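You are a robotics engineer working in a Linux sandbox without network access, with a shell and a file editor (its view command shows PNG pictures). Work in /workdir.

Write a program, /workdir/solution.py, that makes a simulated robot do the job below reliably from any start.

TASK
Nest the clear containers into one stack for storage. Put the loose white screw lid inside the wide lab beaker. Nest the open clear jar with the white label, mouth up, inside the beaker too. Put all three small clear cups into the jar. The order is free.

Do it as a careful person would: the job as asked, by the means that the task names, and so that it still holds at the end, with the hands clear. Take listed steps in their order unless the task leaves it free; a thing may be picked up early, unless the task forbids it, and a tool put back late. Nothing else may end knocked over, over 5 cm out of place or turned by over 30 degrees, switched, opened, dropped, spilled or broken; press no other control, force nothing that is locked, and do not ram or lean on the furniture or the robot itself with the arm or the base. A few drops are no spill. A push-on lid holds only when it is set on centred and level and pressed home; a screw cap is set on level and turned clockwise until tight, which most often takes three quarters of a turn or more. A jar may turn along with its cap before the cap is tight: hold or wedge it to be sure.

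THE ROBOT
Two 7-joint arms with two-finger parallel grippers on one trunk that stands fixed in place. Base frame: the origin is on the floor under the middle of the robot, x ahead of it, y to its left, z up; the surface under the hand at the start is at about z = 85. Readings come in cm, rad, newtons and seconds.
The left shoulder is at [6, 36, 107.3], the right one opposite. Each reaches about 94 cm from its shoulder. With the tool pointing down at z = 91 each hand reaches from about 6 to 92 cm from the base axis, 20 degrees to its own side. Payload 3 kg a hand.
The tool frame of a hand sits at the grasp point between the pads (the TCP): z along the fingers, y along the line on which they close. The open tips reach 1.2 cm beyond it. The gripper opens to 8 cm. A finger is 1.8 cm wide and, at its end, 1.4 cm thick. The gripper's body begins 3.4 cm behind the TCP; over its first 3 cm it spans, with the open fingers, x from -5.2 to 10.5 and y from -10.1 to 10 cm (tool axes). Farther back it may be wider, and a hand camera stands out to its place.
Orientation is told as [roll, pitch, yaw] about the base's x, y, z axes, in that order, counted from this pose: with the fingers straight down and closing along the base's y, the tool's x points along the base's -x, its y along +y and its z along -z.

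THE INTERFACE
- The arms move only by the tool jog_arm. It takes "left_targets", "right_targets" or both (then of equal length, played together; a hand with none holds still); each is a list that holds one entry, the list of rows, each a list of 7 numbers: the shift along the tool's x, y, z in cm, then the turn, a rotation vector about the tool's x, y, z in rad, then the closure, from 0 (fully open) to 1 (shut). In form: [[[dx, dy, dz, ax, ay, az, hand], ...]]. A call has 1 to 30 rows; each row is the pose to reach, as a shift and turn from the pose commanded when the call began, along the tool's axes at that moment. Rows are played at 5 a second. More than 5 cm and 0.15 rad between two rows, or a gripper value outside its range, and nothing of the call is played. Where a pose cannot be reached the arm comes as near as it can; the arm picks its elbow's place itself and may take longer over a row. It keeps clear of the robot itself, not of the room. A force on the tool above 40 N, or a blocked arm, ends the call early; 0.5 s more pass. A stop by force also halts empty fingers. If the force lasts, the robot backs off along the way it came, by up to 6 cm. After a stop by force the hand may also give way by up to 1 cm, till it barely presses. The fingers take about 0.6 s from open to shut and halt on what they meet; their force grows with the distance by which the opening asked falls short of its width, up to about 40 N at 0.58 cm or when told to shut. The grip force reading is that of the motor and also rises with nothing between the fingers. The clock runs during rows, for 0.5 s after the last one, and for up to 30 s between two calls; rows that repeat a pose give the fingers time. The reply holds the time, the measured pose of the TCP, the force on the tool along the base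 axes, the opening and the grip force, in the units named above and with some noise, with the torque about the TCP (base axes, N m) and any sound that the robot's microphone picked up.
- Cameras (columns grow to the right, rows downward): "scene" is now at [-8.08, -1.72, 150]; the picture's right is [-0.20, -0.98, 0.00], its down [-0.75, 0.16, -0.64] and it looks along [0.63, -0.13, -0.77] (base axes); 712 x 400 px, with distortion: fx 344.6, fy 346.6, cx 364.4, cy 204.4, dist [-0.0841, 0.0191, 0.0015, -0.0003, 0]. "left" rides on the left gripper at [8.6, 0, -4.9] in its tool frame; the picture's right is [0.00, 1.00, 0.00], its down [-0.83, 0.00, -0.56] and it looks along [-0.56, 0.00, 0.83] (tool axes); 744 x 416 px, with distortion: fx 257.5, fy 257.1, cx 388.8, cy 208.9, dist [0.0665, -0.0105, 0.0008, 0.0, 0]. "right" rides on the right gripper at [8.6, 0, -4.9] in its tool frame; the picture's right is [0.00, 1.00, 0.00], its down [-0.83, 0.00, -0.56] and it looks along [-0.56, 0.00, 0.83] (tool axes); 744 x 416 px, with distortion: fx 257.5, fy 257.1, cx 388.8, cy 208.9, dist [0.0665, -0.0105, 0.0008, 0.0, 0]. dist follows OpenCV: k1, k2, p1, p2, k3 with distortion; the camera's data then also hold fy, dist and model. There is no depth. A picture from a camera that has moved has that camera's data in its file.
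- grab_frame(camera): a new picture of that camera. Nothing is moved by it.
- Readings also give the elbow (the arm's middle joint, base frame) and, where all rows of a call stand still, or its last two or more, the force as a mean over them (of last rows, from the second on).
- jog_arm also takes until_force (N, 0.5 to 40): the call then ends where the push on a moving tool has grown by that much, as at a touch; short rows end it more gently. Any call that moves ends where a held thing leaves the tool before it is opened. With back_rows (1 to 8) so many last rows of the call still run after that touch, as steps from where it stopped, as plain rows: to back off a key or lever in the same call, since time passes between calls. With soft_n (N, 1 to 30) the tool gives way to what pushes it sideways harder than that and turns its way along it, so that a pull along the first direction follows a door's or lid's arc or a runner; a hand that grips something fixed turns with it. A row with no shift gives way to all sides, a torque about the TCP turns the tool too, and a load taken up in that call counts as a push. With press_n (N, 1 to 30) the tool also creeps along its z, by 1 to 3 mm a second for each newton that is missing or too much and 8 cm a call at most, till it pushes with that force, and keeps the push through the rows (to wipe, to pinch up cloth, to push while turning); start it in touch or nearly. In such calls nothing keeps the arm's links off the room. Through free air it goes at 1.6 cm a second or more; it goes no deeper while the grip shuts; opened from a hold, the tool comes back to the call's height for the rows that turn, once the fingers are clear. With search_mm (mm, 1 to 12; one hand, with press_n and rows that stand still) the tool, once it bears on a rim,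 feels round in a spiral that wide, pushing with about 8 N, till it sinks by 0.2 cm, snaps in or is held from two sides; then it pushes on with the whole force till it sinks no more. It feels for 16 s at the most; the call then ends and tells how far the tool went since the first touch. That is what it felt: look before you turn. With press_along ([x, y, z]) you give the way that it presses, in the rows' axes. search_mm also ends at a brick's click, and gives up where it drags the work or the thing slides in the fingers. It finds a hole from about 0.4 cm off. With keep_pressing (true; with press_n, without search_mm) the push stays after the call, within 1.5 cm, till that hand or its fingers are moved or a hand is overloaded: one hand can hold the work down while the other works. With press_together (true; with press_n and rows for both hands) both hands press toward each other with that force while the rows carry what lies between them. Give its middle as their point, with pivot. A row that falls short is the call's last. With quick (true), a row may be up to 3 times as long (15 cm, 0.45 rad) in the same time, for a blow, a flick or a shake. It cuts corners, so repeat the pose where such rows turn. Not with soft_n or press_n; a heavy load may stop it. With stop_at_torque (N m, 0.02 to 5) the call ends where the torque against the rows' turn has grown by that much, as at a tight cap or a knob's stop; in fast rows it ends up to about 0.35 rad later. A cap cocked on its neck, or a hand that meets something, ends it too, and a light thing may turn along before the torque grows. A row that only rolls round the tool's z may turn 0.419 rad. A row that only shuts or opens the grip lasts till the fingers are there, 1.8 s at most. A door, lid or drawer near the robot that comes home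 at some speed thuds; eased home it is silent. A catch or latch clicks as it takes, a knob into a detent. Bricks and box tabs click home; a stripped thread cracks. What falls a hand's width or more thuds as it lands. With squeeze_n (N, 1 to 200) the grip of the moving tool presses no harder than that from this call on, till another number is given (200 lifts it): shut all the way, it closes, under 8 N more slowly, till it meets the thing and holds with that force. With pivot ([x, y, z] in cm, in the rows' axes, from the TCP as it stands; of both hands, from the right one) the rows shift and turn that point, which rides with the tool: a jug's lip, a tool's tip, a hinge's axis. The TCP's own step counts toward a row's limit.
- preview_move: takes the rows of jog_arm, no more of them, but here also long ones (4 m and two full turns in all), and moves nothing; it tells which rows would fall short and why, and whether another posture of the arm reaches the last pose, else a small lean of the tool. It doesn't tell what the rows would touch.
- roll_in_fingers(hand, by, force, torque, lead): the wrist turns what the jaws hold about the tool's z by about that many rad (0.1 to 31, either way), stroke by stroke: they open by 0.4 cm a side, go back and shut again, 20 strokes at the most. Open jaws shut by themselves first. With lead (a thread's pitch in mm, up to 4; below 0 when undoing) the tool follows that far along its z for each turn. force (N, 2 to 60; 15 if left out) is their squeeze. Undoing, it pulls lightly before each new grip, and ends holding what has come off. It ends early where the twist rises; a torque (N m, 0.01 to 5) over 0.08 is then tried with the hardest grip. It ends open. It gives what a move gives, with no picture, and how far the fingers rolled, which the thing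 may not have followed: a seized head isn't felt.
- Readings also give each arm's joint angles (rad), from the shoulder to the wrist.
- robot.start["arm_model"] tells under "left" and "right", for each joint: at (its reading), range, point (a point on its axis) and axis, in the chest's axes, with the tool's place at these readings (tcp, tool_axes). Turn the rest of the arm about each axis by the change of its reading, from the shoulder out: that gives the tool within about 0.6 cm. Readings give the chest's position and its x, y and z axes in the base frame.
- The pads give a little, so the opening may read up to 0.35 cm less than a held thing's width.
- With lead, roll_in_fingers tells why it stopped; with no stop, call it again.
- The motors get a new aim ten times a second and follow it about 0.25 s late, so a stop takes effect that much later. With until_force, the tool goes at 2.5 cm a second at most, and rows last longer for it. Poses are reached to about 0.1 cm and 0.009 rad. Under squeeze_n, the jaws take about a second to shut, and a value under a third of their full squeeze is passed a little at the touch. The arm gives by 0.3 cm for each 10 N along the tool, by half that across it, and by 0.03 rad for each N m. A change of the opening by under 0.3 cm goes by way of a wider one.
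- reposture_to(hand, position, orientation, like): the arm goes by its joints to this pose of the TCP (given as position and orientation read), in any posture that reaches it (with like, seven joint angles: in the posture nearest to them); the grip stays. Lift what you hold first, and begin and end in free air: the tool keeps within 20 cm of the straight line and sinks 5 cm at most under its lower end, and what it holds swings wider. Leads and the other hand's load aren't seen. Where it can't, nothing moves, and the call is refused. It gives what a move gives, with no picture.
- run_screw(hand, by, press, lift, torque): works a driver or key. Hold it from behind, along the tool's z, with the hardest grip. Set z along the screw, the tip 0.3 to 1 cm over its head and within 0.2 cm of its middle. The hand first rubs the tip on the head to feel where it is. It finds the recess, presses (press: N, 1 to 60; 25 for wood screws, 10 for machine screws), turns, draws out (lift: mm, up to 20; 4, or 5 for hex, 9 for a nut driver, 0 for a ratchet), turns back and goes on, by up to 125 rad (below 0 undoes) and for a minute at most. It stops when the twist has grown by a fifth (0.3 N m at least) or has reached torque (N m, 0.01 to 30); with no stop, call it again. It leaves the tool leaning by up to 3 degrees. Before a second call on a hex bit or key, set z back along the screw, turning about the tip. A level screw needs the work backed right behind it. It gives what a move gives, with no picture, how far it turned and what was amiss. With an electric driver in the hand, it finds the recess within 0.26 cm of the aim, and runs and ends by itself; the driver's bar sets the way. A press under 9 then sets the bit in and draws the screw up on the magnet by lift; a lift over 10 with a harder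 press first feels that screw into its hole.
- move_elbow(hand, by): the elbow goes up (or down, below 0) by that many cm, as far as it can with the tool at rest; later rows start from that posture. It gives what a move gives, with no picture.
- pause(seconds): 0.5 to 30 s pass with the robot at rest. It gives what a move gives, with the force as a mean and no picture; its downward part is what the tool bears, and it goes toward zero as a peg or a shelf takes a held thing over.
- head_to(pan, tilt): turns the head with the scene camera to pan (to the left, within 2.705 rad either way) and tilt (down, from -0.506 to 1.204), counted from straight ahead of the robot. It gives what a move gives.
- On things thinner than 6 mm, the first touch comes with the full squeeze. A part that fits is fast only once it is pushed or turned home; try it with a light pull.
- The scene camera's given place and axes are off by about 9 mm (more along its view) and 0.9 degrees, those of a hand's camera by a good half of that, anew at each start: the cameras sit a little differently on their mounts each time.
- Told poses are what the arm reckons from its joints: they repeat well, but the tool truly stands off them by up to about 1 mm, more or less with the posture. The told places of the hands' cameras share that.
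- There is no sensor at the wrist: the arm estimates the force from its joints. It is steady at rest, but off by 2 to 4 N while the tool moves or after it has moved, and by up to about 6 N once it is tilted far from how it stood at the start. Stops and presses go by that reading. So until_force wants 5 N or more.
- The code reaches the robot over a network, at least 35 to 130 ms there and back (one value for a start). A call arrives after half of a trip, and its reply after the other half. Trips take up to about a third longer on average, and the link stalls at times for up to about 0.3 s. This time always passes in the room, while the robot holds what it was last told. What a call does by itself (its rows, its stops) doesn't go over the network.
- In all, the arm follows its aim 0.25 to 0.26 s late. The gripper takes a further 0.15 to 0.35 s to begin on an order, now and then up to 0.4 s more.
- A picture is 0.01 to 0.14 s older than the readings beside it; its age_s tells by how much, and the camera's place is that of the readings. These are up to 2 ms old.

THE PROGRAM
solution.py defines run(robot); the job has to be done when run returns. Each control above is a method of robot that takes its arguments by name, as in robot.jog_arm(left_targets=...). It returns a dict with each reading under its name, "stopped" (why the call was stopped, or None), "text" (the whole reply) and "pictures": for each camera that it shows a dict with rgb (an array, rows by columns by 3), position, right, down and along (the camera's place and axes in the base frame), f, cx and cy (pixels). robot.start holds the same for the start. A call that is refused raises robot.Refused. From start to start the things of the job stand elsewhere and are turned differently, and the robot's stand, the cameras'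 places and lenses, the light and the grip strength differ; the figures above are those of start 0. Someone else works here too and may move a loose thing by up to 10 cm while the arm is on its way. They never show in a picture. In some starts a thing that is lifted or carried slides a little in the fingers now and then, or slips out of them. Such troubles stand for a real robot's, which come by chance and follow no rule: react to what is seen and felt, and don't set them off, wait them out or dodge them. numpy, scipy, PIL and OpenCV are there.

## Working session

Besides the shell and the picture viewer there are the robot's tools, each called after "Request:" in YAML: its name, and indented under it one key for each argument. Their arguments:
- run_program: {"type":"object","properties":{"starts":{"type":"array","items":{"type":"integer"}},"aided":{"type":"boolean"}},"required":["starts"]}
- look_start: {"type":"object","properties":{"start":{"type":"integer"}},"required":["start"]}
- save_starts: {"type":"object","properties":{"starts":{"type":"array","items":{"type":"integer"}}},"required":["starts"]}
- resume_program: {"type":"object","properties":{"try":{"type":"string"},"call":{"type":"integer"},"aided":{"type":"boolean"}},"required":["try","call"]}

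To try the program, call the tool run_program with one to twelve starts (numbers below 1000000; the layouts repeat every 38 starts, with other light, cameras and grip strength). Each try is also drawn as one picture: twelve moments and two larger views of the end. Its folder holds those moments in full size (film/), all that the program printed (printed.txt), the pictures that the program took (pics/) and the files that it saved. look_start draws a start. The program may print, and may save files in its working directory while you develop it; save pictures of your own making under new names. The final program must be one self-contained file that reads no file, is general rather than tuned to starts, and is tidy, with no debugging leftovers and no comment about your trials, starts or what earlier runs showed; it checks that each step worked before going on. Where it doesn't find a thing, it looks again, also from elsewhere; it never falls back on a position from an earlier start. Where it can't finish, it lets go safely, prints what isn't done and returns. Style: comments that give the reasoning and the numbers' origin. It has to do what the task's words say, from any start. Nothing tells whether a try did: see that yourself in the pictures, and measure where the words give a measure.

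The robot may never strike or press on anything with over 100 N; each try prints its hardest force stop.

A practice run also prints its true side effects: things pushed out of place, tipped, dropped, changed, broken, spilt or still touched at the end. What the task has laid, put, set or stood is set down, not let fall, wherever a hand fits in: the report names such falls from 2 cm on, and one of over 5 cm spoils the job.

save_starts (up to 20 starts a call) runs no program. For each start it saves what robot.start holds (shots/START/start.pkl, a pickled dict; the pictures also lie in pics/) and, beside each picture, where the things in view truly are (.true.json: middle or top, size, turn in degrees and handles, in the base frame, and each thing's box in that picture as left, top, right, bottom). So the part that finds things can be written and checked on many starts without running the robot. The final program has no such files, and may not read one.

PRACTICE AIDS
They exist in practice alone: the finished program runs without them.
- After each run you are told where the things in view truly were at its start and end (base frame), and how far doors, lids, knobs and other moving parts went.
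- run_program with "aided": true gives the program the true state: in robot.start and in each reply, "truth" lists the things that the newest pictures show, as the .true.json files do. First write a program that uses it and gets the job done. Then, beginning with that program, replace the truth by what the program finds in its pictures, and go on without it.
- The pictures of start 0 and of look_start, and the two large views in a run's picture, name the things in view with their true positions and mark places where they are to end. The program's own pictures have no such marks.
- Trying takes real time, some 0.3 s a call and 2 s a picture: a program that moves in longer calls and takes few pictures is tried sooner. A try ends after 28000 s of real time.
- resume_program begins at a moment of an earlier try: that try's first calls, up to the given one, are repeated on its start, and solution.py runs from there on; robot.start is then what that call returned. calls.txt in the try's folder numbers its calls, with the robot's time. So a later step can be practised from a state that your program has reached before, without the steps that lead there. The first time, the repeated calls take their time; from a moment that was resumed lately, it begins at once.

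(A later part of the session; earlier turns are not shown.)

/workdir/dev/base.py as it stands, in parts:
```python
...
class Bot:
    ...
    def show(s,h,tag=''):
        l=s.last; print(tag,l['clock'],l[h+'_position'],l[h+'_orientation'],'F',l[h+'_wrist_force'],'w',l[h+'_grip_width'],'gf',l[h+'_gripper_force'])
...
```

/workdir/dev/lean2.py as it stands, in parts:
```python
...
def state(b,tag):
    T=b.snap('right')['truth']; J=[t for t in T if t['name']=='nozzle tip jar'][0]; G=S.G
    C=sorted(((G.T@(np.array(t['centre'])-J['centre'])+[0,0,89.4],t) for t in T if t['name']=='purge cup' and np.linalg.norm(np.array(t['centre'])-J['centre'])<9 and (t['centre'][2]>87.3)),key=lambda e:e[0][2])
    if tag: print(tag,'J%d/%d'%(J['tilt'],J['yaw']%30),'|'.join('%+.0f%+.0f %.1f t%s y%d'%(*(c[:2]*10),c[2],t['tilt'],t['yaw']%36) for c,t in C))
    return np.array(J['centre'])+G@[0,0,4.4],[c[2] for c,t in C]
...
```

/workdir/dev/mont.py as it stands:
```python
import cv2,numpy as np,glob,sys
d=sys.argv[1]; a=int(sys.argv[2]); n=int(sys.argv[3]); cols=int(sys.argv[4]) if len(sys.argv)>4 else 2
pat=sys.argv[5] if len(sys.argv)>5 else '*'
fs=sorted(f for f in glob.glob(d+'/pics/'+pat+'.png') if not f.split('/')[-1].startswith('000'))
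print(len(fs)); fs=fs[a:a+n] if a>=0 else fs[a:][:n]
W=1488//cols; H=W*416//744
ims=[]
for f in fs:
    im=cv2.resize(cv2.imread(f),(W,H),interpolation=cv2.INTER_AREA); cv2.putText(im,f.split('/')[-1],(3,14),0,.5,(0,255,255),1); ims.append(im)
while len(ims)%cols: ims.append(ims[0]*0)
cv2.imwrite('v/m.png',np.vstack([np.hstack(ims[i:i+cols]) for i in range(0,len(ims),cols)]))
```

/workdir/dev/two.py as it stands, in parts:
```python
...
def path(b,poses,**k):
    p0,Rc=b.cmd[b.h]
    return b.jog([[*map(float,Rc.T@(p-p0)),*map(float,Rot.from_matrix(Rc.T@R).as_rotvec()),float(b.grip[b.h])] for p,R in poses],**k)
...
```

Request:
run_program:
  starts: [15]
  aided: true

```text
start 15: the program ran to its end; ended at 27 s after 12 calls; force stops 0; side effects: none; picture: runs/047_start15/film.png
truly, at the start (base frame, cm): lid middle [71.0, -3.0, 85.7], turned -90.0 degrees; lab beaker middle [75.6, 10.7, 89.7], turned 45.0 degrees; nozzle tip jar middle [87.0, 9.0, 89.4], turned -90.0 degrees; purge cup middle [86.0, 2.2, 87.0], turned -144.0 degrees; purge cup middle [80.6, -32.7, 87.0], turned -17.0 degrees; purge cup middle [88.6, -11.8, 87.0], turned -15.0 degrees; nozzle tip middle [84.0, 24.5, 86.5], turned -90.0 degrees; nozzle tip middle [84.0, 28.0, 86.5], turned -90.0 degrees; nozzle tip middle [84.0, 21.0, 86.5], turned -90.0 degrees
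truly, at the end (base frame, cm): lid middle [71.0, -3.0, 85.7], turned -90.0 degrees; lab beaker middle [75.6, 10.7, 89.7], turned 45.0 degrees; nozzle tip jar middle [87.0, 9.0, 89.4], turned -90.0 degrees; purge cup middle [86.0, 2.2, 87.0], turned -144.0 degrees; purge cup middle [80.6, -32.7, 87.0], turned -17.0 degrees; purge cup middle [88.6, -11.8, 87.0], turned -15.0 degrees; nozzle tip middle [84.0, 17.5, 86.5], turned -90.0 degrees; nozzle tip middle [84.0, 21.0, 86.5], turned -90.0 degrees; sponge middle [86.0, -21.0, 86.6]; nozzle tip middle [84.0, 24.5, 86.5], turned -90.0 degrees; nozzle tip middle [84.0, 28.0, 86.5], turned -90.0 degrees; lid middle [96.0, -7.0, 97.3], turned -90.0 degrees
truly, parts that move: degreaser spray bottle trigger turns from 0 (shut) to 20 (open) degrees: -0 at the start, -0 to -0 on the way, -0 at the end; white print button slides from 0 (shut) to 4 (open) mm: -0 at the start, -0 to -0 on the way, -0 at the end; lab balance tare button slides from 0 (shut) to 2 (open) mm: -0 at the start, -0 to -0 on the way, -0 at the end; printer power switch turns from 0 (shut) to 90 (open) degrees: 90 at the start, 90 to 90 on the way, 90 at the end; lab balance side door slides from 0 (shut) to 108 (open) mm: 0 at the start, 0 to 0 on the way, 0 at the end
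clock: 5.1
left_position: [45.03, 37.96, 119.95]
left_orientation: [0.0, 0.0, 0.001]
left_wrist_force: [-0.9, 0.3, -0.2]
left_moment: [-0.11, -0.07, -0.12]
left_grip_width: 7.99
left_gripper_force: 0.0
left_joint angles: [0.003, -0.534, -0.042, 2.265, -0.023, 1.41, -0.028]
left_elbow: [-3.01, 36.4, 138.71]
right_position: [75.55, -25.9, 116.23]
right_orientation: [0.002, 0.169, -0.002]
right_wrist_force: [-2.4, 1.1, -0.2]
right_moment: [-0.18, -0.21, 0.03]
right_grip_width: 7.99
right_gripper_force: 0.0
right_joint angles: [0.127, 0.885, 0.026, 0.447, 0.007, 1.977, 0.15]
right_elbow: [35.4, -32.0, 121.0]
right hand out of reach, approached as far as the arm can: row 7 (row 7: the arm is stretched; short by 0.6 cm and 0.0 rad)
right joints allow a turn about the tool's z of: [1.92, -3.84]
chest position: [0.03, -0.03, 107.29]
chest axes: [[1.0, 0.0, -0.0002], [0.0, 1.0, 0.0001], [0.0002, -0.0001, 1.0]]
head pan, tilt: [-0.042, 0.654]
['stopped', 'text', 'clock', 'chest position', 'chest axes', 'head pan, tilt', 'truth', 'pictures']
SHORT rad)
right joints allow a turn about the tool's z of: [1.92, -3.84]
chest position: [0.0, -0.02, 107.29]
chest axes: [[1.0, 0.0, 0.0], [0.0, 1.0, 0.0], [0.0, 0.0, 1.0]]
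head pan, tilt: [-0.042, 0.654]
clock: 5.9
left_position: [44.99, 37.98, 119.96]
left_orientation: [0.0, 0.0, 0.001]
left_wrist_force: [-1.0, 0.6, -0.1]
left_moment: [-0.13, -0.01, -0.12]
left_grip_width: 7.99
left_gripper_force: 0.0
left_joint angles: [0.003, -0.534, -0.042, 2.265, -0.023, 1.41, -0.028]
left_elbow: [-3.01, 36.4, 138.71]
right_position: [75.49, -25.9, 116.16]
right_orientation: [0.002, 0.171, -0.002]
right_wrist
[ 59.97 -26.   115.96]
[0.056, 0.197, 0.377, 1.861, -0.459, 0.653, -2.388]
```

```bash
cd /workdir; python3 dev/mont.py runs/047_start15 0 2 2
```

```text
2
```

View /workdir/v/m.png

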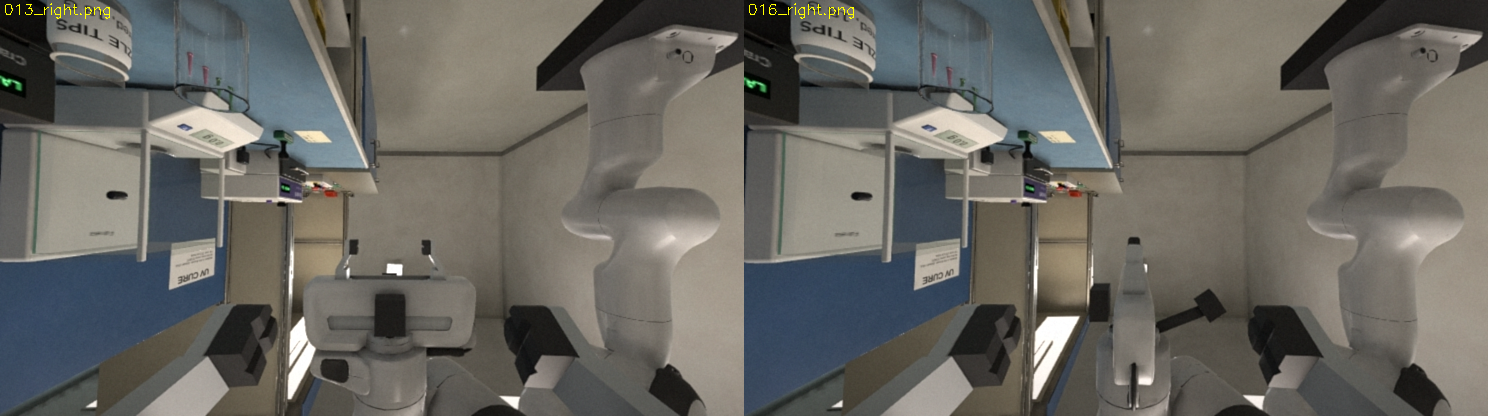

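View /workdir/runs/045_start285/film.png

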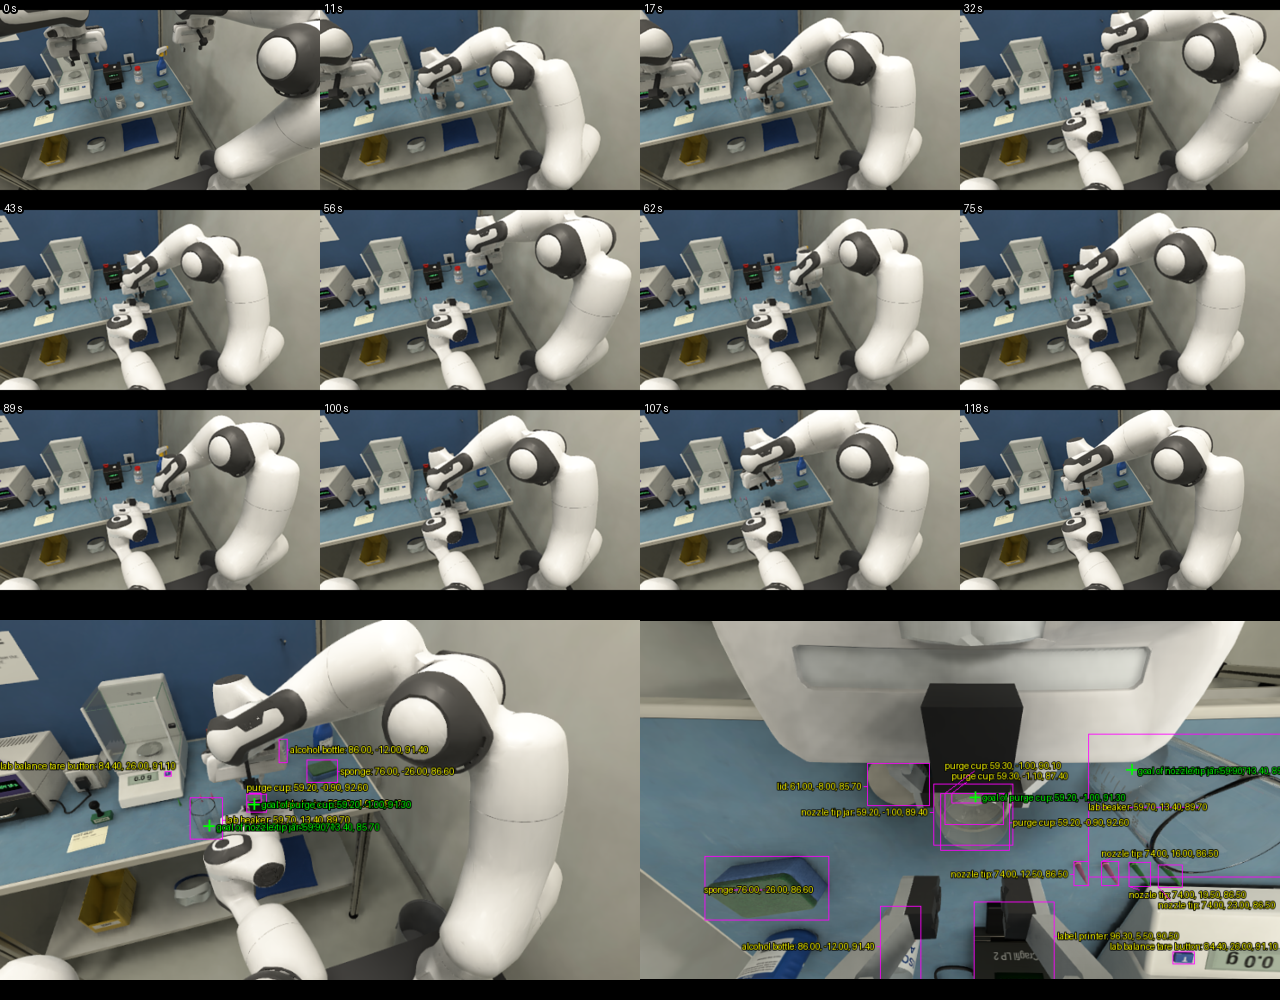

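```bash
mkdir -p /workdir/src; cd /workdir; cat > src/a_head.py <<'E'
"""Nest the clear containers: lid into the beaker, three cups into the jar, jar into the beaker.

Lengths are in cm and angles in rad, in the base frame unless said otherwise.
"""
import itertools
from dataclasses import dataclass, field, replace

import cv2
import numpy as np
from scipy import ndimage, optimize
from scipy.spatial.transform import Rotation

BENCH = 85.0                                  # height of the bench top, from the task
UP = np.array([0.0, 0.0, 1.0])
DOWN = np.diag([-1.0, 1.0, -1.0])             # tool axes at orientation zero, from the task
deg = np.radians


class Trouble(Exception):
    """A step did not work out; a fresh look and another try may help."""


# ---------------------------------------------------------------- geometry

def turn(vector):
    return Rotation.from_rotvec(vector).as_matrix()


def unit(vector):
    return vector / np.linalg.norm(vector, axis=-1, keepdims=True)


def wrap(angle, period=2 * np.pi):
    return (angle + period / 2) % period - period / 2


def heading(angle):
    return np.array([np.cos(angle), np.sin(angle)])


def apart(a, b):
    """Distance over the bench, without the height."""
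    return np.linalg.norm(np.asarray(a)[..., :2] - np.asarray(b)[..., :2], axis=-1)


def leaning(lean):
    """The turn that swings 'straight down' toward lean (x, y) by the length of lean."""
    return turn([lean[1], -lean[0], 0.0])


def tool_axes(spin=0.0, lean=(0.0, 0.0)):
    """Fingers down, spun about the vertical, then leaned."""
    return leaning(lean) @ turn(spin * UP) @ DOWN


def spin_and_lean(axes):
    """The inverse of tool_axes."""
    fingers = axes[:, 2]
    lean = np.arccos(np.clip(-fingers[2], -1, 1)) * heading(np.arctan2(fingers[1], fingers[0]))
    flat = leaning(lean).T @ axes @ DOWN
    return np.arctan2(flat[1, 0], flat[0, 0]), lean


E
cat > src/e_arm.py <<'E'
# ---------------------------------------------------------------- one arm

class Arm:
    """Absolute moves, grips and pictures for one arm, on top of the relative rows of jog_arm."""

    def __init__(self, robot, side):
        self.robot, self.side = robot, side
        self.sign = 1 if side == "left" else -1
        self.shoulder = np.array([6.0, 36.0 * self.sign, 107.3])
        self.camera = Camera()
        self.closure = 0.0
        self.read(robot.start)
        self.aim = self.position, self.axes

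    def read(self, reply):
        self.position = np.array(reply[self.side + "_position"])
        self.axes = Rotation.from_euler("xyz", reply[self.side + "_orientation"]).as_matrix() @ DOWN
        self.width = reply[self.side + "_grip_width"]
        self.force = np.array(reply[self.side + "_wrist_force"])

    def play(self, poses, **options):
        """Run through (position, axes) poses. Returns why it ended early, or None."""
        for first in range(0, len(poses), 30):
            batch = poses[first:first + 30]
            origin, base = self.aim
            rows = [[*(base.T @ (position - origin)).tolist(),
                     *Rotation.from_matrix(base.T @ axes).as_rotvec().tolist(), self.closure]
                    for position, axes in batch]
            reply = self.robot.jog_arm(**{self.side + "_targets": [rows]}, **options)
            self.read(reply)
            self.aim = batch[-1]
            # Rows count from the commanded pose, which falls back to the measured one at any stop.
            why = reply["stopped"]
            if not why and (self.side + " hand out of reach" in reply["text"]
                            or np.linalg.norm(self.position - self.aim[0]) > 1.5):
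                why = "out of reach"
            if why:
                self.aim = self.position, self.axes
                return why
        return None

    def unwound(self, spin, position):
        """The spin in the turn of the wrist that is open to it; the last joint is centred 45 degrees outward."""
        way = position - self.shoulder
        centre = np.arctan2(way[1], way[0]) - self.sign * deg(45)
        return centre + wrap(spin - centre), wrap(spin - centre)

    def line(self, start, end, step=4.0):
        """Poses along a straight line; spin and lean change evenly, so the wrist never winds the wrong way."""
        ends = []
        for position, axes in (start, end):
            spin, lean = spin_and_lean(axes)
            ends.append(np.array([*position, self.unwound(spin, position)[0], *lean]))
        change = ends[1] - ends[0]
        angle = abs(change[3]) + np.linalg.norm(change[4:])
        count = int(np.ceil(max(np.linalg.norm(change[:3]) / step, angle / 0.14, 1)))
        states = [ends[0] + change * (i + 1) / count for i in range(count)]
        return [(state[:3], tool_axes(state[3], state[4:])) for state in states]

    def try_move(self, position, axes=None, step=4.0, **options):
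        goal = np.array(position, float), self.aim[1] if axes is None else axes
        return self.play(self.line(self.aim, goal, step), **options)

    def move(self, position, axes=None, step=4.0, **options):
        why = self.try_move(position, axes, step, **options)
        if why:
            raise Trouble(f"the {self.side} hand stopped: {why}")

    def move_exactly(self, position, axes=None, step=4.0):
        """Move, then take out the tenth of a cm or so by which the joints fall short."""
        self.move(position, axes, step)
        for _ in range(3):
            miss = position - self.position
            if np.abs(miss).max() < 0.05:
                break
            self.move(self.aim[0] + 0.8 * miss)

    def open(self, width):
        self.closure = 1.0 - width / 8.0
        self.play([self.aim] * 3)

    def shut(self, squeeze):
        self.closure = 1.0
        self.play([self.aim] * 3, squeeze_n=squeeze)
        return self.width

    def look(self):
        self.play([self.aim])  # the arm follows 0.25 s late and the picture is up to 0.14 s old
        picture = self.robot.grab_frame(camera=self.side)["pictures"][self.side]
        return View(picture, self.camera, self.position, self.axes, self.width)


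E
cat > dev/e41.py <<'E'
import pickle
class Camera: pass
SURVEY=[(64,32,112,-20,0,0),(66,14,110,25,8,0),(64,-4,112,-10,15,-10),(74,22,113,-90,15,8),(76,27,114,-165,30,0),(76,4,114,-195,30,-12)]
def run(robot):
    A=[Arm(robot,s) for s in('left','right')]; out=[]
    for a in A: a.move([45,a.sign*38,120],DOWN)
    for a in A:
        for x,y,z,sp,lx,ly in SURVEY:
            a.move([x,a.sign*y,z],tool_axes(a.sign*deg(sp),deg([lx,a.sign*ly]))); a.play([a.aim])
            r=robot.grab_frame(camera=a.side); out.append((a.side,r['pictures'][a.side],r['truth'],(a.position,a.axes,a.width)))
        a.move([45,a.sign*38,120],DOWN)
    pickle.dump(out,open('views.pkl','wb'))
E
cat src/a_head.py src/e_arm.py dev/e41.py > solution.py
```

```text
(no output)
```

Request:
run_program:
  starts: [15,6,2,25]
  aided: true

```text
start 15: the program ran to its end; ended at 57 s after 40 calls; force stops 0; side effects: none; picture: runs/048_start15/film.png
truly, at the start (base frame, cm): lid middle [71.0, -3.0, 85.7], turned -90.0 degrees; lab beaker middle [75.6, 10.7, 89.7], turned 45.0 degrees; nozzle tip jar middle [87.0, 9.0, 89.4], turned -90.0 degrees; purge cup middle [86.0, 2.2, 87.0], turned -144.0 degrees; purge cup middle [80.6, -32.7, 87.0], turned -17.0 degrees; purge cup middle [88.6, -11.8, 87.0], turned -15.0 degrees; nozzle tip middle [84.0, 24.5, 86.5], turned -90.0 degrees; nozzle tip middle [84.0, 28.0, 86.5], turned -90.0 degrees; nozzle tip middle [84.0, 21.0, 86.5], turned -90.0 degrees
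truly, at the end (base frame, cm): lid middle [71.0, -3.0, 85.7], turned -90.0 degrees; lab beaker middle [75.6, 10.7, 89.7], turned 45.0 degrees; nozzle tip jar middle [87.0, 9.0, 89.4], turned -90.0 degrees; purge cup middle [86.0, 2.2, 87.0], turned -144.0 degrees; purge cup middle [80.6, -32.7, 87.0], turned -17.0 degrees; purge cup middle [88.6, -11.8, 87.0], turned -15.0 degrees
truly, parts that move: lab balance tare button slides from 0 (shut) to 2 (open) mm: -0 at the start, -0 to -0 on the way, -0 at the end; lab balance side door slides from 0 (shut) to 108 (open) mm: 0 at the start, 0 to 0 on the way, 0 at the end; white print button slides from 0 (shut) to 4 (open) mm: -0 at the start, -0 to -0 on the way, -0 at the end; printer power switch turns from 0 (shut) to 90 (open) degrees: 90 at the start, 90 to 90 on the way, 90 at the end; degreaser spray bottle trigger turns from 0 (shut) to 20 (open) degrees: -0 at the start, -0 to -0 on the way, -0 at the end

start 6: the program ran to its end; ended at 59 s after 40 calls; force stops 0; side effects: none; picture: runs/048_start6/film.png
truly, at the start (base frame, cm): lid middle [71.0, 2.0, 85.7], turned -90.0 degrees; lab beaker middle [83.2, 3.5, 89.7], turned 19.0 degrees; nozzle tip jar middle [75.9, 33.2, 89.4], turned 9.0 degrees; purge cup middle [77.2, 20.0, 87.0], turned -163.0 degrees; purge cup middle [94.0, -28.1, 87.0], turned 19.0 degrees; purge cup middle [69.7, -13.2, 87.0], turned 98.0 degrees
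truly, at the end (base frame, cm): lid middle [71.0, 2.0, 85.7], turned -90.0 degrees; lab beaker middle [83.2, 3.5, 89.7], turned 19.0 degrees; nozzle tip jar middle [75.9, 33.2, 89.4], turned 9.0 degrees; purge cup middle [77.2, 20.0, 87.0], turned -163.0 degrees; purge cup middle [94.0, -28.1, 87.0], turned 19.0 degrees; purge cup middle [69.7, -13.2, 87.0], turned 98.0 degrees
truly, parts that move: lab balance tare button slides from 0 (shut) to 2 (open) mm: -0 at the start, -0 to -0 on the way, -0 at the end; lab balance side door slides from 0 (shut) to 108 (open) mm: 0 at the start, 0 to 0 on the way, 0 at the end; white print button slides from 0 (shut) to 4 (open) mm: -0 at the start, -0 to -0 on the way, -0 at the end; printer power switch turns from 0 (shut) to 90 (open) degrees: 90 at the start, 90 to 90 on the way, 90 at the end; degreaser spray bottle trigger turns from 0 (shut) to 20 (open) degrees: -0 at the start, -0 to -0 on the way, -0 at the end

start 2: the program ran to its end; ended at 54 s after 40 calls; force stops 0; side effects: none; picture: runs/048_start2/film.png
truly, at the start (base frame, cm): lid middle [61.0, -8.0, 85.7], turned -90.0 degrees; lab beaker middle [62.7, 3.9, 89.7], turned 111.0 degrees; nozzle tip jar middle [66.7, 14.3, 89.4], turned 166.0 degrees; purge cup middle [73.6, 0.9, 87.0], turned 21.0 degrees; purge cup middle [66.3, -22.5, 87.0], turned -150.0 degrees; purge cup middle [60.9, -38.8, 87.0], turned 138.0 degrees; nozzle tip middle [74.0, 19.5, 86.5], turned -90.0 degrees; nozzle tip middle [74.0, 23.0, 86.5], turned -90.0 degrees; nozzle tip middle [74.0, 16.0, 86.5], turned -90.0 degrees; nozzle tip middle [74.0, 12.5, 86.5], turned -90.0 degrees; lab balance tare button middle [84.4, 26.0, 91.1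], slid to -0.0 (shut 0.0, open 0.2); lab balance side door middle [96.3, 21.8, 104.2], slid to 0.0 (shut 0.0, open 10.8)
truly, at the end (base frame, cm): lid middle [61.0, -8.0, 85.7], turned -90.0 degrees; lab beaker middle [62.7, 3.9, 89.7], turned 111.0 degrees; nozzle tip jar middle [66.7, 14.3, 89.4], turned 166.0 degrees; purge cup middle [73.6, 0.9, 87.0], turned 21.0 degrees; purge cup middle [66.3, -22.5, 87.0], turned -150.0 degrees; purge cup middle [60.9, -38.8, 87.0], turned 138.0 degrees; lot card middle [67.0, 50.0, 85.0], turned -86.0 degrees; pre-inked stamp middle [74.5, 47.0, 88.7], turned -85.0 degrees
truly, parts that move: lab balance tare button slides from 0 (shut) to 2 (open) mm: -0 at the start, -0 to -0 on the way, -0 at the end; lab balance side door slides from 0 (shut) to 108 (open) mm: 0 at the start, 0 to 0 on the way, 0 at the end; white print button slides from 0 (shut) to 4 (open) mm: -0 at the start, -0 to -0 on the way, -0 at the end; printer power switch turns from 0 (shut) to 90 (open) degrees: 90 at the start, 90 to 90 on the way, 90 at the end; degreaser spray bottle trigger turns from 0 (shut) to 20 (open) degrees: -0 at the start, -0 to -0 on the way, -0 at the end

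start 25: the program ran to its end; ended at 57 s after 40 calls; force stops 0; side effects: none; picture: runs/048_start25/film.png
truly, at the start (base frame, cm): lid middle [61.0, -3.0, 85.7], turned -90.0 degrees; lab beaker middle [67.6, 26.5, 89.7], turned 7.0 degrees; nozzle tip jar middle [67.6, 13.5, 89.4], turned 8.0 degrees; purge cup middle [59.6, 16.8, 87.0], turned 25.0 degrees; purge cup middle [72.3, -8.8, 87.0], turned 180.0 degrees; purge cup middle [58.5, -12.4, 87.0], turned 173.0 degrees; nozzle tip middle [74.0, 28.0, 86.5], turned -90.0 degrees; nozzle tip middle [74.0, 24.5, 86.5], turned -90.0 degrees; lid middle [86.0, -7.0, 97.3], turned -90.0 degrees; nozzle tip middle [74.0, 21.0, 86.5], turned -90.0 degrees; pre-inked stamp middle [74.5, 52.0, 88.7], turned -85.0 degrees; lot card middle [67.0, 55.0, 85.0], turned -86.0 degrees; lab balance tare button middle [84.4, 31.0, 91.1], slid to -0.0 (shut 0.0, open 0.2); nozzle tip middle [74.0, 17.5, 86.5], turned -90.0 degrees; sponge middle [76.0, -21.0, 86.6]; alcohol bottle middle [86.0, -7.0, 91.4], turned -90.0 degrees
truly, at the end (base frame, cm): lid middle [61.0, -3.0, 85.7], turned -90.0 degrees; lab beaker middle [67.6, 26.5, 89.7], turned 7.0 degrees; nozzle tip jar middle [67.6, 13.5, 89.4], turned 8.0 degrees; purge cup middle [59.6, 16.8, 87.0], turned 25.0 degrees; purge cup middle [72.3, -8.8, 87.0], turned 180.0 degrees; purge cup middle [58.5, -12.4, 87.0], turned 173.0 degrees; lot card middle [67.0, 55.0, 85.0], turned -86.0 degrees
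truly, parts that move: lab balance tare button slides from 0 (shut) to 2 (open) mm: -0 at the start, -0 to -0 on the way, -0 at the end; degreaser spray bottle trigger turns from 0 (shut) to 20 (open) degrees: -0 at the start, -0 to -0 on the way, -0 at the end; lab balance side door slides from 0 (shut) to 108 (open) mm: 0 at the start, 0 to 0 on the way, 0 at the end; white print button slides from 0 (shut) to 4 (open) mm: -0 at the start, -0 to -0 on the way, -0 at the end; printer power switch turns from 0 (shut) to 90 (open) degrees: 90 at the start, 90 to 90 on the way, 90 at the end
```

```bash
cd /workdir; cat > src/b_view.py <<'E'
# ---------------------------------------------------------------- pictures

@dataclass
class Camera:
    """What is learned about one hand camera: how it really sits, and how it sees the mat."""
    error: np.ndarray = field(default_factory=lambda: np.zeros(6))  # shift and turn, in its own axes
    mat: np.ndarray = None                                          # the mat's log(R/G), log(B/G)


class View:
    """One picture of a hand camera, with its geometry."""

    def __init__(self, picture, camera, tcp, tool, opening):
        self.camera, self.rgb = camera, picture["rgb"]
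        self.lens = np.array([[picture["f"], 0, picture["cx"]], [0, picture["fy"], picture["cy"]], [0, 0, 1]])
        self.distortion = np.array(picture["dist"], float)
        axes = Rotation.from_matrix(np.array([picture[key] for key in ("right", "down", "along")]).T)
        self.told = np.array(picture["position"], float), axes.as_matrix()
        self.place()
        # The hand's own fingers, drawn a little fat, hide part of the picture.
        self.open_sight = np.ones(self.rgb.shape[:2], np.uint8)
        for side in (-1, 1):
            corners = [(x * half, side * (opening / 2 + y), z)
                       for z, half, back in ((1.5, 1.2, 1.8), (-3.4, 1.5, 3.2))
                       for x in (-1, 1) for y in (-0.3, back)]
            outline = cv2.convexHull(self.pixels(tcp + np.array(corners) @ tool.T, 3.0).astype(np.int32))
            cv2.fillConvexPoly(self.open_sight, outline, 0)
        light = np.log(cv2.GaussianBlur(self.rgb.astype(np.float32), (0, 0), 0.8) + 2.0)
        self.brightness = light.mean(axis=2)
        self.colour = light[..., [0, 2]] - light[..., [1]]

    def place(self):
        position, axes = self.told
        self.position = position + axes @ self.camera.error[:3]
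        self.axes = axes @ turn(self.camera.error[3:])

    def pixels(self, points, widest=1.8):
        """Where points show. Those behind the camera or far outside land off the picture."""
        local = (points - self.position) @ self.axes
        depth = np.maximum(local[..., 2], 1e-3)
        x, y = (np.clip(local[..., i] / depth, -widest, widest) for i in (0, 1))
        k1, k2, p1, p2, k3 = self.distortion
        square = x * x + y * y
        held = np.minimum(square, 3.5)  # the polynomial holds only out to the picture's corners
        radial = 1 + held * (k1 + held * (k2 + held * k3))
        u = x * radial + 2 * p1 * x * y + p2 * (square + 2 * x * x)
        v = y * radial + 2 * p2 * x * y + p1 * (square + 2 * y * y)
        return np.stack([self.lens[0, 0] * u + self.lens[0, 2], self.lens[1, 1] * v + self.lens[1, 2]], -1)

    def own_rays(self, pixels):
        """Directions of pixels in the camera's own axes."""
        flat = cv2.undistortPointsIter(np.asarray(pixels, float).reshape(-1, 1, 2), self.lens, self.distortion,
                                       None, None, (cv2.TERM_CRITERIA_COUNT, 20, 0))[:, 0]
        return unit(np.column_stack([flat, np.ones(len(flat))]))

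    def read(self, image, pixels):
        """An image's values at pixels; NaN outside the picture and behind the fingers."""
        where = [pixels[..., 1], pixels[..., 0]]
        values = ndimage.map_coordinates(image, where, order=1)
        return np.where(ndimage.map_coordinates(self.open_sight, where, order=0), values, np.nan)


def calibrate(camera, views):
    """Find how the camera sits on its mount: the two rays to any spot seen twice have to meet.

    The told place is off by up to 1.5 cm, while a cup has to be set into the jar's neck to 0.15 cm.
    """
    sift, matcher = cv2.SIFT_create(contrastThreshold=0.015, enable_precise_upscale=True), cv2.BFMatcher()
    spots = []
    for view in views:
        keys, looks = sift.detectAndCompute(cv2.cvtColor(view.rgb, cv2.COLOR_RGB2GRAY), view.open_sight)
        spots.append((view.own_rays([key.pt for key in keys]), looks))
    pairs = []
    for i, j in itertools.combinations(range(len(views)), 2):
        found = [(best.queryIdx, best.trainIdx) for best, other in matcher.knnMatch(spots[i][1], spots[j][1], k=2)
                 if best.distance < 0.8 * other.distance]
        if found:
            first, second = np.array(found).T
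            pairs.append((views[i], views[j], spots[i][0][first], spots[j][0][second]))

    def misses(error):
        camera.error = error
        for view in views:
            view.place()
        angles = []
        for one, two, rays_one, rays_two in pairs:
            base = unit(two.position - one.position)
            a, b = rays_one @ one.axes.T, rays_two @ two.axes.T
            spread = np.sqrt(2.01 - (a @ base) ** 2 - (b @ base) ** 2)
            angles.append(np.cross(a, b) @ base / spread)
        return np.concatenate(angles) * views[0].lens[0, 0]

    # False matches lose their say as the scale (in pixels) shrinks.
    for scale in (6.0, 2.0, 0.7):
        fit = optimize.least_squares(misses, camera.error, loss="cauchy", f_scale=scale,
                                     x_scale=[1, 1, 1, 0.02, 0.02, 0.02])
        camera.error = fit.x
    return int((np.abs(misses(fit.x)) < 1.0).sum())


E
cat > dev/off.py <<'E'
import pickle,glob,sys,time,os
os.chdir('/workdir')
for f in sorted(glob.glob('src/[a-f]_*.py')): exec(compile(open(f).read(),f,'exec'))
def load(d,cal=True):
    V=pickle.load(open(d+'/views.pkl','rb')); cams={'left':Camera(),'right':Camera()}
    views=[View(p,cams[h],*pose) for h,p,t,pose in V]; T={}
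    for h,p,t,pose in V:
        for k in t: T[(k['name'],tuple(k['centre']))]=k
    if cal:
        if os.path.exists(d+'/cal.pkl'):
            for h,e in pickle.load(open(d+'/cal.pkl','rb')).items(): cams[h].error=e
            for v in views: v.place()
        else:
            for h in cams: calibrate(cams[h],[v for v in views if v.camera is cams[h]])
            pickle.dump({h:c.error for h,c in cams.items()},open(d+'/cal.pkl','wb'))
    return cams,views,list(T.values())
E
cat > dev/t1.py <<'E'
exec(open('/workdir/dev/off.py').read())
def lidfit(v,c):
    a=np.linspace(0,2*np.pi,48,endpoint=False); d=np.stack([np.cos(a),np.sin(a),0*a],1); r=np.linspace(1.5,3.8,93)
    P=np.array([c[0],c[1],86.5])+d[:,None]*r[:,None]; s=v.read(v.brightness,v.pixels(P))
    if np.isnan(s).any(): return None
    g=-np.gradient(s,axis=1); k=g.argmax(1); rr=r[k]
    f=optimize.least_squares(lambda q:np.linalg.norm(d[:,:2]*rr[:,None]-q[:2],axis=1)-q[2],[0,0,2.6],loss='cauchy',f_scale=.05)
    return f.x
for d in sorted(glob.glob('runs/048*')):
    cams,views,T=load(d,False); L=[t for t in T if t['name']=='lid' and t['centre'][2]<90][0]['centre']
    for h,c in cams.items():
        vs=[v for v in views if v.camera is c]; t=time.time(); n=calibrate(c,vs)
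        print(d[-7:],h,n,np.round(c.error[:3],2),np.round(np.degrees(c.error[3:]),2),'%.1fs'%(time.time()-t),' '.join('%+.2f%+.2f/%.2f'%tuple(x) for x in (lidfit(v,L) for v in vs) if x is not None))
E
python3 dev/t1.py
```

```text
start15 left 320 [0.29 0.3  0.78] [-0.12 -0.44  0.1 ] 1.1s +0.11+0.07/2.67 +0.13+0.03/2.64 +0.07+0.08/2.66 +0.10+0.09/2.67 +0.07+0.04/2.64
start15 right 244 [-0.22  0.19  0.88] [ 0.78  0.38 -0.34] 0.9s -0.02-0.02/2.66 -0.01+0.01/2.64 +0.06+0.03/2.65 +0.11-0.01/2.65 +0.09+0.13/2.63
_start2 left 260 [-0.25 -0.36  0.28] [-0.18  0.06 -0.25] 0.9s +0.13+0.03/2.70
_start2 right 157 [0.12 0.27 0.31] [-0.55  0.05  0.45] 1.1s +0.08+0.18/2.63 -0.17+0.05/2.62
start25 left 243 [-0.14 -0.26  1.4 ] [-0.12 -0.37  0.18] 0.9s -0.01+0.01/2.65
start25 right 68 [-0.25  4.19 -1.28] [ 2.77 -0.37 -0.48] 1.1s -0.20-0.32/2.84 -0.84+0.08/2.98
_start6 left 280 [ 0.23  0.04 -0.12] [-0.27  0.01  0.04] 1.0s -0.12+0.33/2.64 -0.10+0.23/2.62 -0.08+0.06/2.62 +0.03+0.25/2.64 +0.06+0.07/2.64
_start6 right 285 [ 0.31 -0.4  -1.14] [-0.29 -0.61 -0.15] 0.9s +0.01+0.56/2.71 -0.01+0.14/2.68 +0.06-0.16/2.68 -0.26+0.47/2.70 -0.46+0.00/2.67
```

```bash
cd /workdir; cat > dev/t2.py <<'E'
exec(open('/workdir/dev/off.py').read())
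ims=[]
for d in sorted(glob.glob('runs/048*')):
    cams,views,T=load(d,False); o=[]
    G=np.stack(np.meshgrid(np.arange(68,80,.5),np.arange(-25,40,.5),[85.]),-1).reshape(-1,3)
    for v in views:
        px=v.pixels(G); c=np.stack([v.read(v.colour[...,i],px) for i in(0,1)]+[v.read(v.brightness,px)],1); c=c[~np.isnan(c[:,0])]
        m=np.median(c,0); o.append('%.2f,%.2f,%.1f'%tuple(m)); v.m=m
    print(d[-7:],' '.join(o[::2]))
    v=views[10]; dc=v.colour-v.m[:2]; u=(dc@[.6,-.4])/.4 ; w=dc@[.55,.83]
    ims.append(np.hstack([v.rgb[...,::-1],np.clip(np.dstack([128+u*0+w*400,128+u*127,128+u*127]),0,255).astype(np.uint8)*v.open_sight[...,None]]))
cv2.imwrite('v/a.png',np.vstack(ims[:3]))
E
python3 dev/t2.py
```

```text
start15 -0.24,0.13,4.6 -0.23,0.12,4.6 -0.22,0.12,4.6 -0.17,0.08,4.8 -0.19,0.09,4.6 -0.15,0.07,4.9
_start2 -0.25,0.11,4.6 -0.25,0.11,4.5 -0.24,0.11,4.5 -0.21,0.07,4.6 -0.23,0.08,4.5 -0.19,0.07,4.7
start25 -0.22,0.02,4.6 -0.23,0.02,4.3 -0.21,0.02,4.5 -0.14,-0.02,4.4 -0.15,-0.02,4.2 -0.12,-0.03,4.6
_start6 -0.19,0.04,4.5 -0.19,0.04,4.4 -0.18,0.04,4.4 -0.20,0.06,4.6 -0.22,0.06,4.4 -0.18,0.05,4.5
```

View /workdir/v/a.png

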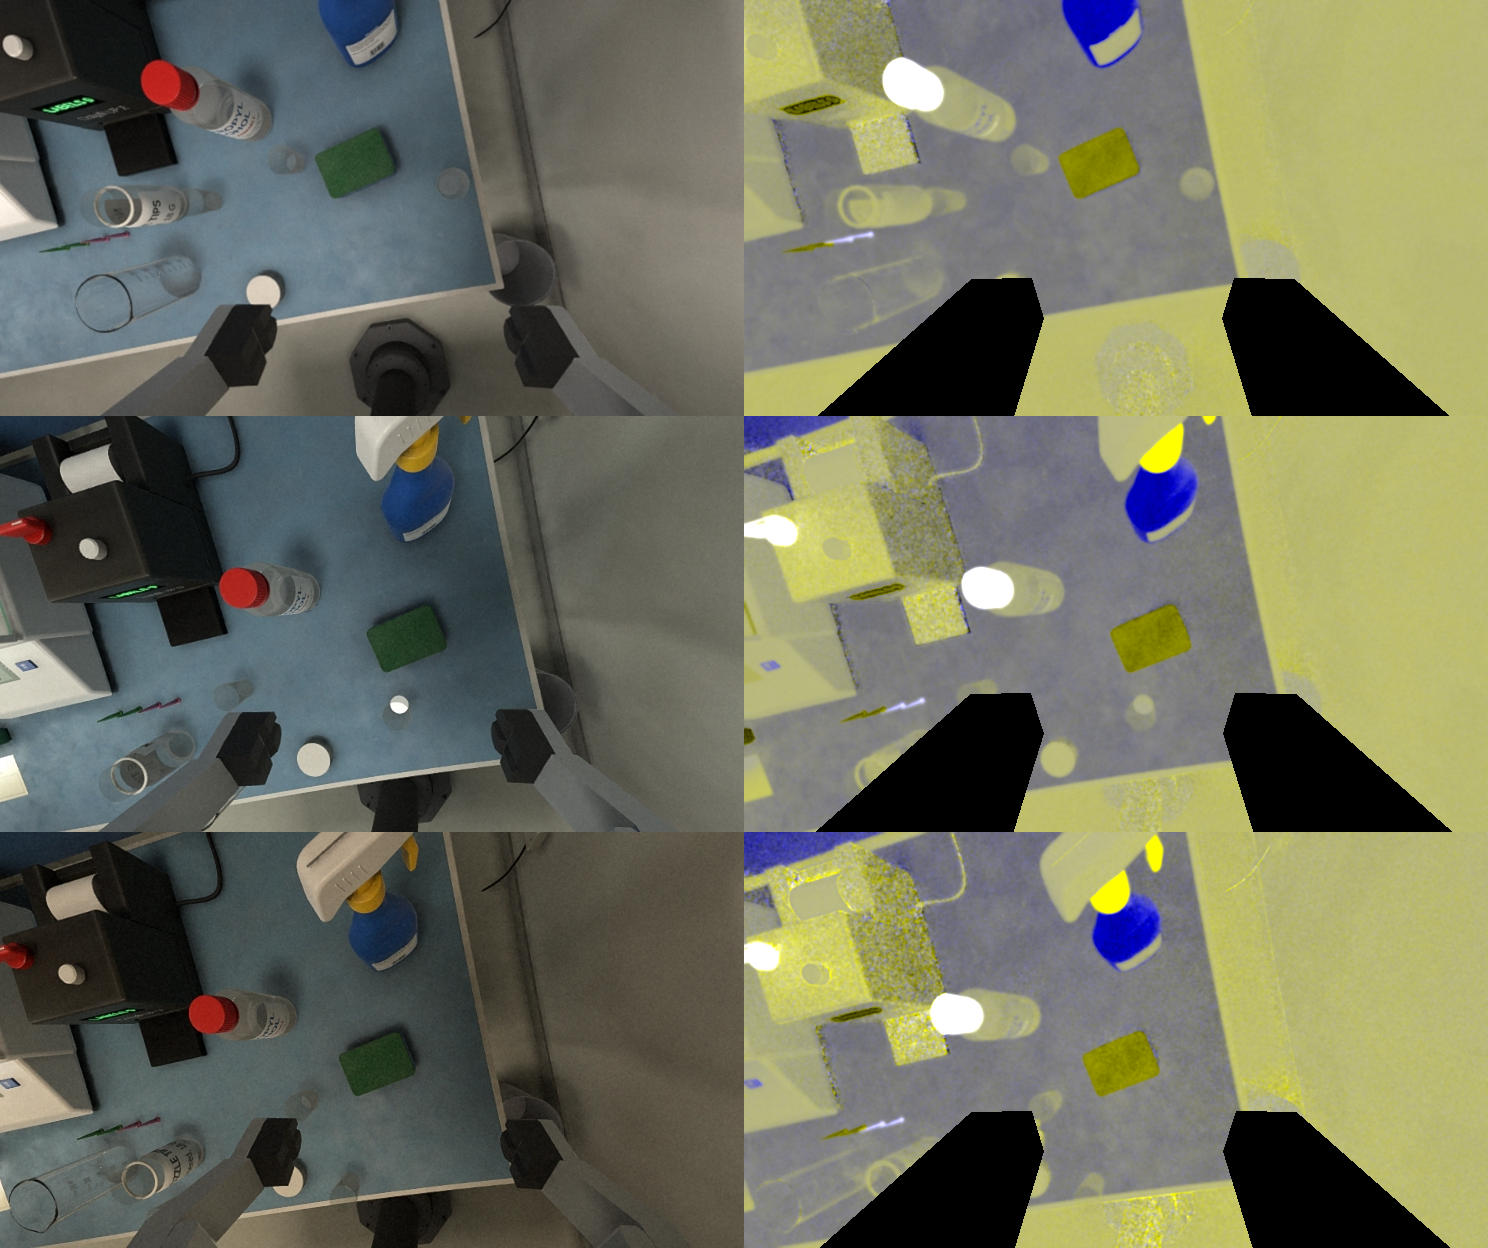

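```bash
cd /workdir; cat > dev/t3.py <<'E'
exec(open('/workdir/dev/off.py').read())
rows=[]
for d,ids in (('runs/048_start15',(1,5,8)),('runs/048_start25',(1,2,5))):
    cams,views,T=load(d,False); o=[]
    for n,z in(('nozzle tip jar',92),('lab beaker',93)):
        c=[t for t in T if t['name']==n][0]['centre']
        for i in ids:
            v=views[i]; p=v.pixels(np.array([c[0],c[1],z])); s=257/np.linalg.norm(v.position-[c[0],c[1],z])*11
            o.append(cv2.resize(cv2.getRectSubPix(v.rgb[...,::-1].copy(),(int(s),int(s)),tuple(map(float,p))),(248,248),interpolation=cv2.INTER_CUBIC))
    rows.append(np.hstack(o))
L=pickle.load(open('runs/045_start285/log.pkl','rb'))
o=[]
for i,p in((0,(388,225)),(1,(388,200)),(2,(388,200)),(4,(388,170)),(8,(388,170)),(25,(388,220))):
    o.append(cv2.resize(cv2.getRectSubPix(L[i][2]['pictures']['right']['rgb'][...,::-1].copy(),(180,180),p),(248,248),interpolation=cv2.INTER_CUBIC))
rows.append(np.hstack(o))
cv2.imwrite('v/a.png',np.clip(np.vstack(rows)*1.3,0,255).astype(np.uint8))
E
python3 dev/t3.py
```

```text
(no output)
```

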